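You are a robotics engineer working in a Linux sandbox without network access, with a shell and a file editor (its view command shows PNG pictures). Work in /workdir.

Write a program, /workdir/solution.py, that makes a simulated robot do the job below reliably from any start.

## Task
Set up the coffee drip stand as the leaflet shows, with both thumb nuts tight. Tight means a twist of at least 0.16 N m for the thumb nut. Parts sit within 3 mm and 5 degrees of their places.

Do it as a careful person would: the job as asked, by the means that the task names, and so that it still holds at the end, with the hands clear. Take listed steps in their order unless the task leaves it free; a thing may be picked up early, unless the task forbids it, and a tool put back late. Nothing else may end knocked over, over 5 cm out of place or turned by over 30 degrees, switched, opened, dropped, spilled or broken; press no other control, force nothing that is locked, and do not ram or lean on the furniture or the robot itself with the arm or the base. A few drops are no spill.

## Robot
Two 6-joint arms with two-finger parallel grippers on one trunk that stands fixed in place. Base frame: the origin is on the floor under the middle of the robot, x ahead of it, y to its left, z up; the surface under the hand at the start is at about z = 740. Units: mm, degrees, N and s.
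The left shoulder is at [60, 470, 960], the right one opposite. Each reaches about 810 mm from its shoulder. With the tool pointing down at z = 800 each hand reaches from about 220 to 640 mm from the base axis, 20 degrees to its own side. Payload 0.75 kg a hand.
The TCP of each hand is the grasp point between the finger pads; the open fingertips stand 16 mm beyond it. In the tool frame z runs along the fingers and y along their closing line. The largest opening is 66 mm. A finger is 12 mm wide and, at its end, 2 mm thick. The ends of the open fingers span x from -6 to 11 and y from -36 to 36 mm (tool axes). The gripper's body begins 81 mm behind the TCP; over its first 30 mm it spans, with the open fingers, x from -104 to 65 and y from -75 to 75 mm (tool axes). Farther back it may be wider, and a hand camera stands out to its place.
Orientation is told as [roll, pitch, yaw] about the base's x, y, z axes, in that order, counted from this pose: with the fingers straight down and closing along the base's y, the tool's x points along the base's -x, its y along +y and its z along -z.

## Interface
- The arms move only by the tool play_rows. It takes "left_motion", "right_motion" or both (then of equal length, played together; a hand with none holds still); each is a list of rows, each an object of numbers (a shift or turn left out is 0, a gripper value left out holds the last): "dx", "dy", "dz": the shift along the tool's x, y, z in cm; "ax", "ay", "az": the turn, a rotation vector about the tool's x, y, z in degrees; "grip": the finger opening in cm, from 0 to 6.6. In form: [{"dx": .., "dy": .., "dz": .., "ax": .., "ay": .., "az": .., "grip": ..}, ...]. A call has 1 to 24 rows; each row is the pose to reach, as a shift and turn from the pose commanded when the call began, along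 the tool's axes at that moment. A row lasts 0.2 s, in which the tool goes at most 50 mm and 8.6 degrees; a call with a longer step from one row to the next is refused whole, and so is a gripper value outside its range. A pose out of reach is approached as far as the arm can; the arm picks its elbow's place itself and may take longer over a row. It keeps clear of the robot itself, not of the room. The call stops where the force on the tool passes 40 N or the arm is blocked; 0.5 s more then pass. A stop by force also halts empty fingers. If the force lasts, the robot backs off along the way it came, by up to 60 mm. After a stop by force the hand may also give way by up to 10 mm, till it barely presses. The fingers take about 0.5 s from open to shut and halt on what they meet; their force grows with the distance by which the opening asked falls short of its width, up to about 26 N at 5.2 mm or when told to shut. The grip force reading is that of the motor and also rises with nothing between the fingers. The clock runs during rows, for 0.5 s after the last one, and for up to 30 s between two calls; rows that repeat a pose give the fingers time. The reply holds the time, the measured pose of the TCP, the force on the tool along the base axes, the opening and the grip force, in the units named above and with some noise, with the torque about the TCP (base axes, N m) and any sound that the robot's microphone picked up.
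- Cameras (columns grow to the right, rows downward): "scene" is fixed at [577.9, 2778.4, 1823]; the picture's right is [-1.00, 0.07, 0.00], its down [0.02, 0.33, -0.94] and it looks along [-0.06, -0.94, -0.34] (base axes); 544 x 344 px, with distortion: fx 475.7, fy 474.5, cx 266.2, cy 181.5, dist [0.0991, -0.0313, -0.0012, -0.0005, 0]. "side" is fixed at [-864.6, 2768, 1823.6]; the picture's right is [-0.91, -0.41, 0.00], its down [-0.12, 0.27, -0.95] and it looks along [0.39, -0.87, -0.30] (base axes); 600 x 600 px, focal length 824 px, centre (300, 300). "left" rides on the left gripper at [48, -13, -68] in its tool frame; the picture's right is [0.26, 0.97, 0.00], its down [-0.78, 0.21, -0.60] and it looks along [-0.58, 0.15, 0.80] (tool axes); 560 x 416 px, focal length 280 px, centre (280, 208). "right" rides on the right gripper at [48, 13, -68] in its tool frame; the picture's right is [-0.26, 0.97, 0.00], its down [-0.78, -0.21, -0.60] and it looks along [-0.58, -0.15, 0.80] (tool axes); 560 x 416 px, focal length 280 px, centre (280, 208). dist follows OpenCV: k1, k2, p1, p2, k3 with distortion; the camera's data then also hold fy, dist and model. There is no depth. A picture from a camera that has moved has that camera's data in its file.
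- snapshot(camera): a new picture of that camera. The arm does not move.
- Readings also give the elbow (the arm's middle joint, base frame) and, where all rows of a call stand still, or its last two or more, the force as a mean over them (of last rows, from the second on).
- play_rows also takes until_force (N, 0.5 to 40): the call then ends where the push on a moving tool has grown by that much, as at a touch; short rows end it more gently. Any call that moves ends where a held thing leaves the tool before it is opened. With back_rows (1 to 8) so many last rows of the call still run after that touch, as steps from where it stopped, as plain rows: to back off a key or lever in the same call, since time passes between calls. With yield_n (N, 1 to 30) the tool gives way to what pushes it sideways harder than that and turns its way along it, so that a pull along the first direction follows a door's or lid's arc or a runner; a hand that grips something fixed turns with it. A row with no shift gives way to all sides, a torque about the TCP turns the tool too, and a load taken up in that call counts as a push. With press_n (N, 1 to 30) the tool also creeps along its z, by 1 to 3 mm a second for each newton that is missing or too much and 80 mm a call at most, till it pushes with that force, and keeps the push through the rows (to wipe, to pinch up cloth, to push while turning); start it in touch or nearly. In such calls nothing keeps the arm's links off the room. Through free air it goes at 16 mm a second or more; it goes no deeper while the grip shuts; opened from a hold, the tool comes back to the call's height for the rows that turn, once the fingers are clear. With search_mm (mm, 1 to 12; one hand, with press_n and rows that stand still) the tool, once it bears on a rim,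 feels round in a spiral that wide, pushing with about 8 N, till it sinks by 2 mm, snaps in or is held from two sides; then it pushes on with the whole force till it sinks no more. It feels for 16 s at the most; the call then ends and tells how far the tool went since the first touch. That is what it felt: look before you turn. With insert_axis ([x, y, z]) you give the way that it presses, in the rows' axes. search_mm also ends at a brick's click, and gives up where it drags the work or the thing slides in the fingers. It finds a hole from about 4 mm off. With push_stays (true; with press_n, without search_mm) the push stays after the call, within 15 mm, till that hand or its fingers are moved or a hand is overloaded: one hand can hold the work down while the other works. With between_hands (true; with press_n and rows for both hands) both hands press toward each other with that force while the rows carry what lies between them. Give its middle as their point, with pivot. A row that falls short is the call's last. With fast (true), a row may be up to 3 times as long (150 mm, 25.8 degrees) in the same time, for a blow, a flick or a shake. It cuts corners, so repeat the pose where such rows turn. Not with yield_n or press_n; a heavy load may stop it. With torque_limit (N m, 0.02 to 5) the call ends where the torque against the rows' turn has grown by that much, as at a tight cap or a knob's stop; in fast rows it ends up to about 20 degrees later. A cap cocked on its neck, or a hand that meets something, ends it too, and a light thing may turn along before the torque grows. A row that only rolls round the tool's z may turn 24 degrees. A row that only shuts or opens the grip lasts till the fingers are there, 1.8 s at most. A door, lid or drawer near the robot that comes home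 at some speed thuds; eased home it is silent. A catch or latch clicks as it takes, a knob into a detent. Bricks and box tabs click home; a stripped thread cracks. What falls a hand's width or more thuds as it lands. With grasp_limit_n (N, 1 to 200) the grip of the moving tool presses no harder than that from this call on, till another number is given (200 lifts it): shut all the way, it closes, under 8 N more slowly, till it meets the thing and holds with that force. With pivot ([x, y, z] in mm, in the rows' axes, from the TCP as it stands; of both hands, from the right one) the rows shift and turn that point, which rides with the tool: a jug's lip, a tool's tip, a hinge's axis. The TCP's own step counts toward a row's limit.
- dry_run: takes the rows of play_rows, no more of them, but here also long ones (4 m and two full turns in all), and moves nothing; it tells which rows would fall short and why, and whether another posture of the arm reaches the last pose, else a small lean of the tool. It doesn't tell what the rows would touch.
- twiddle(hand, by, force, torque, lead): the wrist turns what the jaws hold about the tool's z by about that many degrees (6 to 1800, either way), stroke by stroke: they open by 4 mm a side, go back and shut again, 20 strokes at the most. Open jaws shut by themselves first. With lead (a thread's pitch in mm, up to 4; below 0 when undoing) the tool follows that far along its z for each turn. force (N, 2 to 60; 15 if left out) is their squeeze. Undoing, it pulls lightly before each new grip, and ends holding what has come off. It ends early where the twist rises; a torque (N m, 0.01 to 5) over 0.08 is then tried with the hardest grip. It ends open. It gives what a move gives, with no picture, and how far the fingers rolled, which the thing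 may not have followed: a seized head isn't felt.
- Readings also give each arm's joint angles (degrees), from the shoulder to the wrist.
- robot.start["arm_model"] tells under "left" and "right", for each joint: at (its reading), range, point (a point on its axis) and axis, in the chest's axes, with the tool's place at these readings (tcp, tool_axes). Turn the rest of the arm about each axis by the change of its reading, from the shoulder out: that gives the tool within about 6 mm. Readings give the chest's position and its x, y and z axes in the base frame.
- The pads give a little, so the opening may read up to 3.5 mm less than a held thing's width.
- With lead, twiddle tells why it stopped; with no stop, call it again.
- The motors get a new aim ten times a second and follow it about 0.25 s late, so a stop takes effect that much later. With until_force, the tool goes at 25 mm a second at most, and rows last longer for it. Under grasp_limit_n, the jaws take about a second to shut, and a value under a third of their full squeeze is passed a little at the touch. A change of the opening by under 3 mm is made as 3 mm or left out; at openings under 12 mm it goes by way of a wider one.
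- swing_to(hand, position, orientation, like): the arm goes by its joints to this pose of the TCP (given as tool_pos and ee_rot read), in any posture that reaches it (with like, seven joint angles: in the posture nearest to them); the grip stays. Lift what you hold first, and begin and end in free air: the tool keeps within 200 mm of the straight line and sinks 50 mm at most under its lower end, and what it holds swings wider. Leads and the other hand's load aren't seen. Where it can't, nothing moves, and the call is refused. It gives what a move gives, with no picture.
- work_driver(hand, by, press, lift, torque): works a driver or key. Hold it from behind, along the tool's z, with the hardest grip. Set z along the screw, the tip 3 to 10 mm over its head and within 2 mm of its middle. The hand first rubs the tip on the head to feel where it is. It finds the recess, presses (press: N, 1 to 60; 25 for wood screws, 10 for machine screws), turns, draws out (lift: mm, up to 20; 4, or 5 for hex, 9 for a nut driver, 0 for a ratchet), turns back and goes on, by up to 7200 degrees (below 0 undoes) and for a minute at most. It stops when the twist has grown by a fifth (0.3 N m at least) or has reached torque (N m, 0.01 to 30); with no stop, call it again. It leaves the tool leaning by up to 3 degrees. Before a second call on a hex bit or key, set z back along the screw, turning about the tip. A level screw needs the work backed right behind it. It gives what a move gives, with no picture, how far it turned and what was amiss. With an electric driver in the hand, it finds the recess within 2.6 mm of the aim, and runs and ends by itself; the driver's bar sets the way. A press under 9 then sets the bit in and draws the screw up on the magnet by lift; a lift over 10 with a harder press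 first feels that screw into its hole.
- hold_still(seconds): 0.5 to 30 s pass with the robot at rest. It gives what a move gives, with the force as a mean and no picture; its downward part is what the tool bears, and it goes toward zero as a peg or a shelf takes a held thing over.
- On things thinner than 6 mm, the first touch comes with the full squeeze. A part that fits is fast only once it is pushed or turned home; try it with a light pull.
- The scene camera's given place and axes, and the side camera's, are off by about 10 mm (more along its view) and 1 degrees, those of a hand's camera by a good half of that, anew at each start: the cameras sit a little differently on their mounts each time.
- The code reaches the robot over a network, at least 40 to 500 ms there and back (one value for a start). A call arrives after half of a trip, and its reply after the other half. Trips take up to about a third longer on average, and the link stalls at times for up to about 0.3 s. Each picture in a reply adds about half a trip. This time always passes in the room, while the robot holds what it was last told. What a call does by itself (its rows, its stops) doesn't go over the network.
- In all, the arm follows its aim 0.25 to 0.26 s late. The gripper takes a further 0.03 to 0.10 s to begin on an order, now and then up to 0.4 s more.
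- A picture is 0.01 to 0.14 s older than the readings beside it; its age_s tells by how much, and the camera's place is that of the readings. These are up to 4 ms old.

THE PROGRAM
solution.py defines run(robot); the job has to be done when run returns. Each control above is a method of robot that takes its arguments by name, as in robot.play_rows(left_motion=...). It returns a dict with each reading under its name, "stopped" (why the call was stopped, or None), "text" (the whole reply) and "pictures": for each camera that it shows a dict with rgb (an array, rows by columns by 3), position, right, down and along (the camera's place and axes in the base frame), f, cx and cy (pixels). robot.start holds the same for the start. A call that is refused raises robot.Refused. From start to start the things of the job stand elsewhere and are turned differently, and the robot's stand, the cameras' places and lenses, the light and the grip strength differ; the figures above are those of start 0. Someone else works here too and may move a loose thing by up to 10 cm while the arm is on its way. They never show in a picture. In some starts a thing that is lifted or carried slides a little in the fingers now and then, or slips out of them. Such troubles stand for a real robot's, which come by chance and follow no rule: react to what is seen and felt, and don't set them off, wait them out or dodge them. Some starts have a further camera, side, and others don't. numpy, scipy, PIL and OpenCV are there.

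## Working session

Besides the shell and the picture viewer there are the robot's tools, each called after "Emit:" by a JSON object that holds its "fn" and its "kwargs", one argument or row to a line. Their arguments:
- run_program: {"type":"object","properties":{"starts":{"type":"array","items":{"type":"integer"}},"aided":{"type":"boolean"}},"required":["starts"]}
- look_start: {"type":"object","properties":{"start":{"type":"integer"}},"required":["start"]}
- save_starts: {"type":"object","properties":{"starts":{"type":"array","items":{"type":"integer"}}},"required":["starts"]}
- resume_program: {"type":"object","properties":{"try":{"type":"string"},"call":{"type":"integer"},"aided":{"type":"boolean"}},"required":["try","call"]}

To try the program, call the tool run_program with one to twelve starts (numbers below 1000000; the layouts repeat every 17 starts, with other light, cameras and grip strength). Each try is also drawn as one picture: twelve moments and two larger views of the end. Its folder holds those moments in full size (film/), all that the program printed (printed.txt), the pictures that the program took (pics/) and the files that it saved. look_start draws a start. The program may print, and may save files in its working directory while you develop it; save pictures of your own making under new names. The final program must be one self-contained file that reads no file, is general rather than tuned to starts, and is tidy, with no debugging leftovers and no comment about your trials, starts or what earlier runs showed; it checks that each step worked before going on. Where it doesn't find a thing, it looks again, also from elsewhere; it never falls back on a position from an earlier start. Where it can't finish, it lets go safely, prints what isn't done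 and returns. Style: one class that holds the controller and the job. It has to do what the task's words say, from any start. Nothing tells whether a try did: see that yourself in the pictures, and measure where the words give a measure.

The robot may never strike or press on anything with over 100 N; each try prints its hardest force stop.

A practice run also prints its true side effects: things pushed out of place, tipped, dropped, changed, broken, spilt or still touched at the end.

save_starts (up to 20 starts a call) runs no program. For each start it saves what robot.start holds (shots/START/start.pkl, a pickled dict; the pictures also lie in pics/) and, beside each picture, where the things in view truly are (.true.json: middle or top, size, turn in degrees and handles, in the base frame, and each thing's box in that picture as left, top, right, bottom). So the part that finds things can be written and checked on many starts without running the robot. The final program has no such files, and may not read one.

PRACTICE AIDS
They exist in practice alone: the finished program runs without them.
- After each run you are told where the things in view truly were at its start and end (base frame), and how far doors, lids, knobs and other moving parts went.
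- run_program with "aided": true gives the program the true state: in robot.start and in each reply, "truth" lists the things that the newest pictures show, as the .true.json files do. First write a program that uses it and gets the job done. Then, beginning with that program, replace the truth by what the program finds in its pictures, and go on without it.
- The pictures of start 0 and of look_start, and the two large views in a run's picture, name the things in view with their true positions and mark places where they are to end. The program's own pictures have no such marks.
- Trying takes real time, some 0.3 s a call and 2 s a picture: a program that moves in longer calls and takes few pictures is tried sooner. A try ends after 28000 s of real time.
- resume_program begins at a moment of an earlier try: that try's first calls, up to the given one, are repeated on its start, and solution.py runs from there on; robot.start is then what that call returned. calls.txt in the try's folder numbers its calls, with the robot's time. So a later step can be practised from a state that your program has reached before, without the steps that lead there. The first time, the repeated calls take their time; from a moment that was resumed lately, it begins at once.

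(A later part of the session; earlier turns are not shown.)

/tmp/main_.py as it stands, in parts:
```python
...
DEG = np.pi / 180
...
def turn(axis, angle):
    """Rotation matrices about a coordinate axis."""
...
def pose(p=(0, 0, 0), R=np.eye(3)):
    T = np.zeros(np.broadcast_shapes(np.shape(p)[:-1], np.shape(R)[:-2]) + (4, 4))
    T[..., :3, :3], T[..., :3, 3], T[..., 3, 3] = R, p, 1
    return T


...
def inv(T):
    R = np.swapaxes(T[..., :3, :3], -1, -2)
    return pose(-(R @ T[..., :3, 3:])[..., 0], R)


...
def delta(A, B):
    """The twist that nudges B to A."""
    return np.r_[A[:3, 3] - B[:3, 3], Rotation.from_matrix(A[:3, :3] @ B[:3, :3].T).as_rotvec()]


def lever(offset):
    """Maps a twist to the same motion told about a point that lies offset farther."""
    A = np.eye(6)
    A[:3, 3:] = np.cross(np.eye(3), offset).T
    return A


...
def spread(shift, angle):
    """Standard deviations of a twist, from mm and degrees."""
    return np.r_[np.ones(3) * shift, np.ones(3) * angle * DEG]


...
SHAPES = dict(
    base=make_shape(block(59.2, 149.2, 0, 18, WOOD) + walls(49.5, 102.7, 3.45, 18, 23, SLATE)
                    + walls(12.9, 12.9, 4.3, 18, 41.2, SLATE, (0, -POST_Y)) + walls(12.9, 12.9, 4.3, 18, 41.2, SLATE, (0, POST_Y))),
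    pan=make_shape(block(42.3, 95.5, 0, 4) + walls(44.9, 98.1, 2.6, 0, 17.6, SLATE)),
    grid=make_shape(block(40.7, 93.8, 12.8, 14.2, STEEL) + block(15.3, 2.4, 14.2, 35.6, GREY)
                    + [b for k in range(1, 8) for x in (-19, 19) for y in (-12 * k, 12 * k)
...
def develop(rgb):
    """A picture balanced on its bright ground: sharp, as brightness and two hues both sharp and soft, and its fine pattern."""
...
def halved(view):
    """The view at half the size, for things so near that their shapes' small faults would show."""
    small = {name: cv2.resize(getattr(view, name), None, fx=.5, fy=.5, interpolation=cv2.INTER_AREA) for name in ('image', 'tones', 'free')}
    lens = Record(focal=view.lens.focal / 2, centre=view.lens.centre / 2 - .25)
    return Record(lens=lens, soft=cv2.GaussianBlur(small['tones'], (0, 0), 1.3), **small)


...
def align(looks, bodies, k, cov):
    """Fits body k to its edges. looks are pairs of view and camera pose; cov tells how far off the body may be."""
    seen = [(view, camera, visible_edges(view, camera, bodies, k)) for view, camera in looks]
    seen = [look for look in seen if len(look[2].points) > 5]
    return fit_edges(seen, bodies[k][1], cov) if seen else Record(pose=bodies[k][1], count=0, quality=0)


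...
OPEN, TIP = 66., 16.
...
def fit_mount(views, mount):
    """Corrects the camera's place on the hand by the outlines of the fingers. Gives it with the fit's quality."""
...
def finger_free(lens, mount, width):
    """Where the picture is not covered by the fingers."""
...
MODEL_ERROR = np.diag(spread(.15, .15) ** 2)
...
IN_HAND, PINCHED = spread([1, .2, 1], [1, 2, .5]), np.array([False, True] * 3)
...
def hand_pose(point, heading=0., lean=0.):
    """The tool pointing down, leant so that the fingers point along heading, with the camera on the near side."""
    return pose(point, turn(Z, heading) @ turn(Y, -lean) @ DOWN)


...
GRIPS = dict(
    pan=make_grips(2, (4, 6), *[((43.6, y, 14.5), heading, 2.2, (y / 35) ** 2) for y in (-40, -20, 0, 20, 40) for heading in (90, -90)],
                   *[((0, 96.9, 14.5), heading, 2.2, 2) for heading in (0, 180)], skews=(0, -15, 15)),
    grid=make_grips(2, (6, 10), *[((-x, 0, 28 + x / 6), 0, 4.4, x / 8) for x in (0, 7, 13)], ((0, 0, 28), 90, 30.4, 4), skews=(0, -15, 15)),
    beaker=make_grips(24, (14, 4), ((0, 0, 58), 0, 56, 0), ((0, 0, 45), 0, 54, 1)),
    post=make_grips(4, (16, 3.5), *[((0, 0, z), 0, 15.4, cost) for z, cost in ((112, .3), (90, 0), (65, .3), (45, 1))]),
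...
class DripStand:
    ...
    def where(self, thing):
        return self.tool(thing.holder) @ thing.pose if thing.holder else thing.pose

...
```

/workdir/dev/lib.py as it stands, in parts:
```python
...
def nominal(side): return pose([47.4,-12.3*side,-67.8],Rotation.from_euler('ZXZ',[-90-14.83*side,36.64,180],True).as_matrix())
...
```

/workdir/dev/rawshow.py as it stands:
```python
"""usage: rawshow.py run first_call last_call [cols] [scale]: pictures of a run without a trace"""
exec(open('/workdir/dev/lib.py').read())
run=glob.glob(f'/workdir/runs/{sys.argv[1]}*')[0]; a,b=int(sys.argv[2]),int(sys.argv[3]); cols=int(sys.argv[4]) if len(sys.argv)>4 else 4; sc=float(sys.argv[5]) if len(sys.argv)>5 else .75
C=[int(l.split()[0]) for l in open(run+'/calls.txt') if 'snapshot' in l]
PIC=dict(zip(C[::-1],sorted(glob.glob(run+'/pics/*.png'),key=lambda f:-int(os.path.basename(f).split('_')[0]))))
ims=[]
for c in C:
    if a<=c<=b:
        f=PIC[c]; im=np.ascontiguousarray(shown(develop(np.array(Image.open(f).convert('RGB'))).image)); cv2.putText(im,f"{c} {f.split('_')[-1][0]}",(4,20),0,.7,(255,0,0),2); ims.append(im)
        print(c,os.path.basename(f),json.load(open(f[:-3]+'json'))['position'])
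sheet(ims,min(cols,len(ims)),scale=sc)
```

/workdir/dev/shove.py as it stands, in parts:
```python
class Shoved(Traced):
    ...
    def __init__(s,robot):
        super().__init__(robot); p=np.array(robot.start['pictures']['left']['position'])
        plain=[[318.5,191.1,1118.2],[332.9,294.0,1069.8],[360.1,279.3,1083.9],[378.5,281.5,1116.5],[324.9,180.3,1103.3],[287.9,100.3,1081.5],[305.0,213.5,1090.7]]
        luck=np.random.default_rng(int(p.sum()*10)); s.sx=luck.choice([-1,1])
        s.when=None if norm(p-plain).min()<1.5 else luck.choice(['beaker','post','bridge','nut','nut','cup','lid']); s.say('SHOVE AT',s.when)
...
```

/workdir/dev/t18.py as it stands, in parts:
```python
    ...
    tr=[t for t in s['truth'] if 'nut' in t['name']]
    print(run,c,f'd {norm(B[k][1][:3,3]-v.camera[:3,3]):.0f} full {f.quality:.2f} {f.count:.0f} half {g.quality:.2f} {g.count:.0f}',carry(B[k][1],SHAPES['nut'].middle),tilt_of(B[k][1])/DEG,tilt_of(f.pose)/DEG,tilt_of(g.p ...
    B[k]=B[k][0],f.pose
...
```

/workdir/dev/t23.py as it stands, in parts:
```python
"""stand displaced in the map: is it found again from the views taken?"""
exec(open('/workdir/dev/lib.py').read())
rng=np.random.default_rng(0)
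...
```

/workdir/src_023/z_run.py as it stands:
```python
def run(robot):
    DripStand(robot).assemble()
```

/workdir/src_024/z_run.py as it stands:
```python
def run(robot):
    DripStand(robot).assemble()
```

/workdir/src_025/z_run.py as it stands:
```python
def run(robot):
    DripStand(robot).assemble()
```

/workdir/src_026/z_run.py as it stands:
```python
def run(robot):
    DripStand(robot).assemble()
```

```bash
cd /workdir && python3 dev/rawshow.py 026_start212 293 337 3 1 && awk '$1>=150 && $1<=206' runs/027_start204/log.txt | cut -c1-180;  awk '$1>=340 && $1<=362' runs/027_start215/log.txt | cut -c1-180; sed -n '300,336p' runs/026_start212/calls.txt | awk '{printf "%s:%s:%s ", $1,$2,substr($4,1,4)}'
```

```text
293 333_left.png [420.4, 430.7, 988.4]
296 337_left.png [418.6, 422.2, 921.5]
301 342_left.png [419.5, 418.3, 934.7]
306 347_left.png [453.3, 78.9, 956.8]
309 350_right.png [313.8, 21.8, 951.6]
312 353_right.png [326.0, 4.0, 963.5]
335 378_left.png [447.7, 79.6, 1005.9]
337 380_right.png [324.9, 4.9, 968.1]
 151   283   look l base:0.60 grid:0.35 *beak:0.56 | hand beaker [-0.9 -0.2 -0.6  0.4 -0.7  0.1] | off [ 75.7 260.2 -24.7] tilt 1.2 sd 0.75
 156   293   settle 4 [ 2.9 -2.2 11.8]
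 158   294   FOLLOWED beaker 0.02 [-19.1  32.9 -18.5  26.4  15.4  -0.2]
 158   294   look l base:0.52 grid:0.19 *beak:0.74 | hand beaker [41.3 -0.9  1.1  1.2 29.8  0.5] | off [-15.9  28.5  11.2] tilt 29.0 sd 0.67
 158   294   vantage 0.67->0.38 cpu 2.0 [ 506.8 -104.6  846.4]
 162   305   look r base:0.55 grid:0.56 *beak:0.47 | hand beaker [41.5 -0.7  1.4  1.  30.4  0.5] | off [-15.8  28.9  10.5] tilt 29.7 sd 0.45
 162   305   vantage 0.45->0.33 cpu 2.2 [ 424.7 -140.7  959.3]
 165   314   look r base:0.87 grid:0.73 *beak:0.50 | hand beaker [41.4 -0.7  1.5  1.  30.3  0.4] | off [-15.7  28.6  10.5] tilt 29.7 sd 0.36
 170   328   settle 1 [ 1.1 -0.5  6.6]
 172   329   look l grid:0.75 *beak:0.71 | hand beaker [42.6  0.9  1.3 -0.3 31.4  0.3] | off [ 1.6 -1.1 23.7] tilt 0.8 sd 1.11
 172   329   vantage 1.11->0.45 cpu 2.3 [ 515.  -134.2  903. ]
 176   339   look r base:0.52 grid:0.73 *beak:0.51 | hand beaker [42.6  0.9  1.  -0.2 31.2  0.3] | off [ 0.3 -1.3 24.5] tilt 0.6 sd 0.47
 176   339   vantage 0.47->0.37 cpu 2.2 [ 517.8 -111.4  881.1]
 179   344   look r base:0.65 grid:0.70 *beak:0.56 | hand beaker [42.4  0.8  1.1 -0.1 31.1  0.3] | off [ 0.1 -1.5 24.4] tilt 0.5 sd 0.37
 181   347   settle 2 [-0.8  1.  -0.7]
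 182   349   rub 0 [ 0.4 -2.5  4.8 -0.5 -0.2 -0.2] F [2.3, -6.5, 0.3] | off [ 0.8 -3.2  2.4] tilt 0.5 sd 0.38
 184   356   rub 1.5 [ 0.4 -0.4  2.   0.2 -0.5 -0.5] F [-0.6, 2.1, 1.3] | off [ 1.2 -0.2 -0.5] tilt 0.5 sd 0.45
 186   358   settle 2 [-0.4 -0.3  1.1]
 187   359   grip 64 -> 64.2 f0.1 moved [0.2 0.7 0.2]
 190   362   look l grid:0.74 ?beak:0.59 
 192   364   look r base:0.60 grid:0.66 ?beak:0.44 
 194   371   vantage 1.12->0.35 cpu 1.7 [445.4  -0.5 886.5]
 197   379   look l base:0.57 grid:0.67 ?beak:0.57 
 198   384   vantage 1.13->0.30 cpu 1.7 [456.7 -71.  875.7]
 201   391   look r base:0.59 grid:0.73 ?beak:0.62 
 202   396   vantage 1.12->0.35 cpu 1.4 [452.3 -30.9 890.9]
 205   404   look l base:0.73 grid:0.65 ?beak:0.60 
 205   404   end off [-1.8  1.1 -0.5] tilt 0.3
 205   404 SETBACK RuntimeError('the beaker sits askew')
 206   405   grip 66 -> 64.2 f0.0 moved [-0.1  0.  -0.3]
 340   740   rub 0 [-0.6 -0.6  0.7 -0.   0.1  0.3] F [-0.5, -1.1, -2.1] | off [-0.7 -0.7  7.5] tilt 0.1 sd 0.42
 341   742   rub 0 [ 0.3 -0.2  0.6 -0.1 -0.1  0.2] F [5.8, 3.5, 3.3] | off [ 0.5 -0.3  0.1] tilt 0.1 sd 0.42
 342   743   grip 23 -> 23.4 f0.1 moved [-0.3  0.8  0.2]
 345   748   look r base:0.78 ?post:0.57 
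 347   750   FOLLOWED post 0.49 [-1.4  2.4  8.9  1.9  1.  -0.2]
 347   750   look l base:0.77 ?post:0.70 
 349   759   vantage 1.78->0.47 cpu 0.8 [ 510.2 -270.5  863.4]
 352   765   FOLLOWED post 0.43 [ 0.2 -4.8 -8.5 -2.9 -0.5  0.1]
 352   765   look r base:0.54 ?post:0.76 
 352   765   end off [-0.2 -0.5  0.2] tilt 0.3
 352   765 STATE bridge
 352   765 cpu 58 wall 1107
 352   765   plan cpu 0.2
 352   765 TAKE bridge right  cost 0.0 at [ 363.  -136.8  755.6] tilt 0 grip [0.  1.1 2.1] rel 8 lean 7 heading 89
 355   772   look r base:0.64 ?brid:0.73 
 356   775   settle 1 [-1.3 -1.   0.4]
 358   777   look r base:0.64 ?brid:0.83 
 362   784   settle 4 [ 0.2 -0.2 -0.9]
300:608.9:hold 301:609.2:snap 302:615.3:play 303:616.2:play 304:617.7:play 305:619.0:hold 306:619.2:snap 307:625.4:play 308:626.6:hold 309:626.8:snap 310:629.7:play 311:630.9:hold 312:631.1:snap 313:633.0:play 314:634.4:play 315:635.7:play 316:637.0:play 317:638.9:play 318:644.4:play 319:646.0:play 320:647.7:play 321:653.3:play 322:654.9:play 323:660.4:play 324:662.0:play 325:667.5:play 326:669.0:play 327:670.8:play 328:672.5:play 329:678.2:play 330:679.7:play 331:681.2:play 332:682.4:play 333:685.4:play 334:686.6:hold 335:686.9:snap 336:688.5:hold 
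```

View /workdir/v/a.png

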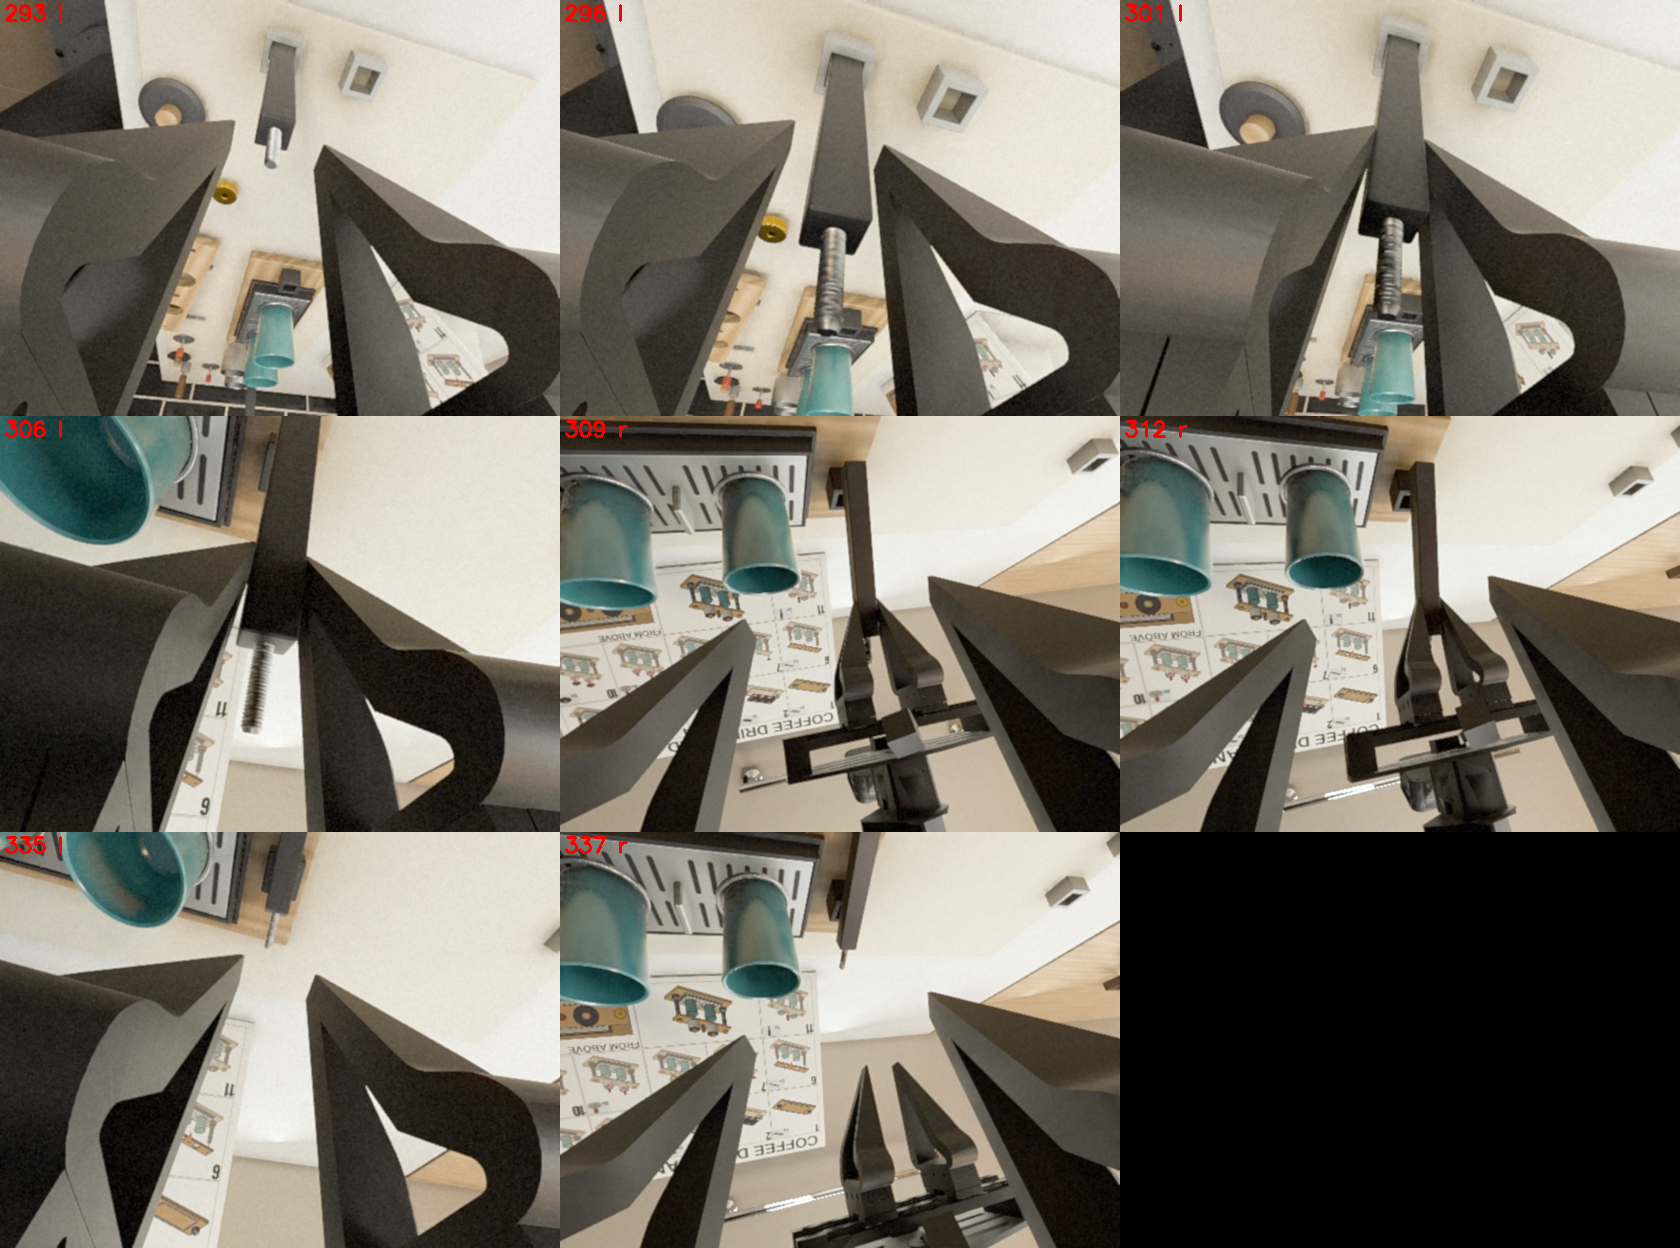

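```bash
cd /workdir && cat > dev/t24.py <<'EOF'
exec(open('/workdir/dev/lib.py').read())
P='runs/026_start212/pics/'
def load(n,side,width):
    v=develop(np.array(Image.open(P+n+'.png').convert('RGB'))); c=json.load(open(P+n+'.json'))
    v.lens=Record(focal=c['f'],centre=np.array([c['cx'],c['cy']])-.5,size=(416,560)); v.width=width
    v.camera=pose(c['position'],np.array([c['right'],c['down'],c['along']]).T); return v
names=sorted(glob.glob(P+'*_left.png'))[1:4]
mount,q=fit_mount([load(os.path.basename(n)[:-4],1,66) for n in names],nominal(1)); print('mount',q)
sh=SHAPES['post']
def fit(v,T,cov):
    v.free=finger_free(v.lens,mount,v.width); return align([(halved(v),mount)],[(sh,T)],0,cov)
a,b=load('342_left',1,14.5),load('347_left',1,14.5)
best=[]
G=GRIPS['post']
for lean in (7.5,15,22.5,30,37.5):
  for depth in (16,3.5):
    T=inv(hand_pose((0,0,112),0,lean*DEG)@pose([-.5,0,depth-TIP])); A=lever(T[:3,3])*IN_HAND*2
    f=fit(a,T,A@A.T); best.append((f.quality,lean,depth,f.pose))
best.sort(key=lambda x:-x[0]); print([x[:3] for x in best[:4]]); T0=best[0][3]
A=lever(T0[:3,3])*IN_HAND*.5; print('stale',fit(b,T0,A@A.T+MODEL_ERROR).quality)
for scale,sw in [(2,0),(6,0)]+[(4,s) for s in (-50,-30,-25,-15,15,25,30,50)]:
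    S=pose(R=turn(Y,sw*DEG))@T0; grown=np.where(PINCHED,1,scale)*np.repeat([1,.78],3); A=lever(S[:3,3])*grown*IN_HAND
    f=fit(b,fit(b,S,A@A.T).pose,A@A.T/9); print(scale,sw,f'{f.quality:.2f} {f.count:.0f}',delta(f.pose,T0)/spread(1,1))
EOF
python3 dev/t24.py; cat dev/follows.py | head -40
```

```text
mount 0.8618257547655115
[(np.float64(0.5985833662861222), 15, 16), (np.float64(0.5895477543221643), 7.5, 16), (np.float64(0.5609324738447944), 22.5, 16), (np.float64(0.4856906217108572), 30, 16)]
stale 0.2149371864916769
2 0 0.39 77 [11.74  3.02 -0.97 -1.56  5.43  0.17]
6 0 0.71 79 [ 39.24   1.05 -10.65  -0.53  22.17  -0.01]
4 -50 0.10 17 [-90.66  -0.07 -26.58   0.04 -43.66  -0.01]
4 -30 0.18 31 [-44.39   0.77  -0.44  -0.44 -20.98   0.17]
4 -25 0.17 35 [-40.2    0.65   0.17  -0.36 -19.18   0.11]
4 -15 0.16 50 [-24.52   2.27  -0.11  -1.12 -12.72   0.13]
4 15 0.70 78 [ 40.14   0.79 -11.28  -0.43  22.52  -0.03]
4 25 0.70 79 [ 40.41   0.76 -11.48  -0.47  22.61  -0.11]
4 30 0.71 75 [ 40.66   0.73 -11.63  -0.48  22.75  -0.16]
4 50 0.51 73 [ 60.94  -0.87 -28.38   0.38  36.07  -0.19]
import glob,pickle,re,sys,numpy as np
N={'pan':'drip pan','grid':'drip grid','bridge':'stand bridge','brush':'coffee brush','beaker':'coffee beaker','cup':'filter cup','disc':'press disc','lid':'filter lid','post':'stand post','nut':'thumb nut'}
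for run in sorted(glob.glob('runs/02[1345]_start*')):
    L=open(run+'/log.txt').read().split('\n'); S=None; holder=None; lastq=None
    for i,l in enumerate(L):
        if ' PUT ' in l: holder=l.split()[4][0]
        m=re.search(r'look (\w).*\*\w+:([\d.]+)',l)
        if m and m.group(1)==holder: lastq=m.group(2)
        if 'FOLLOWED' in l and '*' in L[i+1]:
            c=int(l.split()[0]); kind=l.split()[3]; eye=L[i+1].split()[3]
            if S is None: S={s['call']:s for s in pickle.load(open(run+'/trace.pkl','rb'))['shots']}
            if c not in S: continue
            ts=[t for t in S[c]['things'] if t[0]==kind]; t=max(ts,key=lambda t:(t[2] or 0)+(t[1][2,3]>765))
            tr=[u for u in S[c]['truth'] or [] if u['name']==N[kind]]
            tilt=re.search(r'tilt ([\d.]+)',L[i+1]); q=re.search(r'\*\w+:([\d.]+)',L[i+1])
            u=min(tr,key=lambda u:np.linalg.norm(u['centre']-t[1][:3,3])) if tr else dict(tilt=None)
            print(run[5:],c,'own ' if eye==holder else 'HELP',kind,'own q',lastq,l.split(None,4)[4],'->',q and q.group(1),'tilt',tilt and tilt.group(1),'true',u['tilt'])
```

```bash
cd /workdir && ls && ls src dev && wc -l src/* && cat build.sh
```

```text
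build.sh
dev
pics
runs
shots
solution.py
solution_026.py
src
src_021
src_023
src_024
src_025
src_026
src_ctx5
src_ctx6
start0
v
dev:
adopts.py
ba.py
cols.py
data.py
dims.py
drops.py
ed.py
ev.py
ex1.py
ex2.py
ex3.py
ex4.py
exlib.py
fing.py
fit_body.py
flag.py
follows.py
fric.py
full.py
hook1.py
hook2.py
hook3.py
hook4.py
hook5.py
hook6.py
joints.py
kfit.py
kin0.py
lib.py
logged.py
mk_nuts.py
moved.py
nutlog.py
nuts.py
nutset.pkl
oor.py
par.sh
plan_view.py
plot.py
probe_body.py
qual.py
rawshow.py
refit.py
seated.py
shapes0.py
short.py
shove.py
show.py
strokes.py
t1.py
t10.py
t11.py
t12.py
t13.py
t14.py
t15.py
t16.py
t17.py
t18.py
t19.py
t2.py
t20.py
t21.py
t22.py
t23.py
t24.py
t3.py
t4.py
t5.py
t6.py
t7.py
t8.py
t9.py
tiles.py
tiles2.py
tools.py
trace.py
tru.py
truthof.py
vis0.py

src:
a_geometry.py
b_shapes.py
c_pictures.py
d_finding.py
e_consts.py
f_class.py
g_filter.py
h_motion.py
i_survey.py
j_planning.py
k_seats.py
l_handling.py
z_run.py
   172 src/a_geometry.py
   164 src/b_shapes.py
   231 src/c_pictures.py
   136 src/d_finding.py
   197 src/e_consts.py
    26 src/f_class.py
   181 src/g_filter.py
    80 src/h_motion.py
   222 src/i_survey.py
    86 src/j_planning.py
   170 src/k_seats.py
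   347 src/l_handling.py
     2 src/z_run.py
  2014 total
#!/bin/bash
# usage: build.sh [hook files...]
cd /workdir; cat src/[a-y]_*.py > solution.py
if [ $# -eq 0 ]; then cat src/z_run.py >> solution.py; else for f in "$@"; do cat $f >> solution.py; done; fi
python3 -c "import ast;ast.parse(open('/workdir/solution.py').read())" && wc -l solution.py
```

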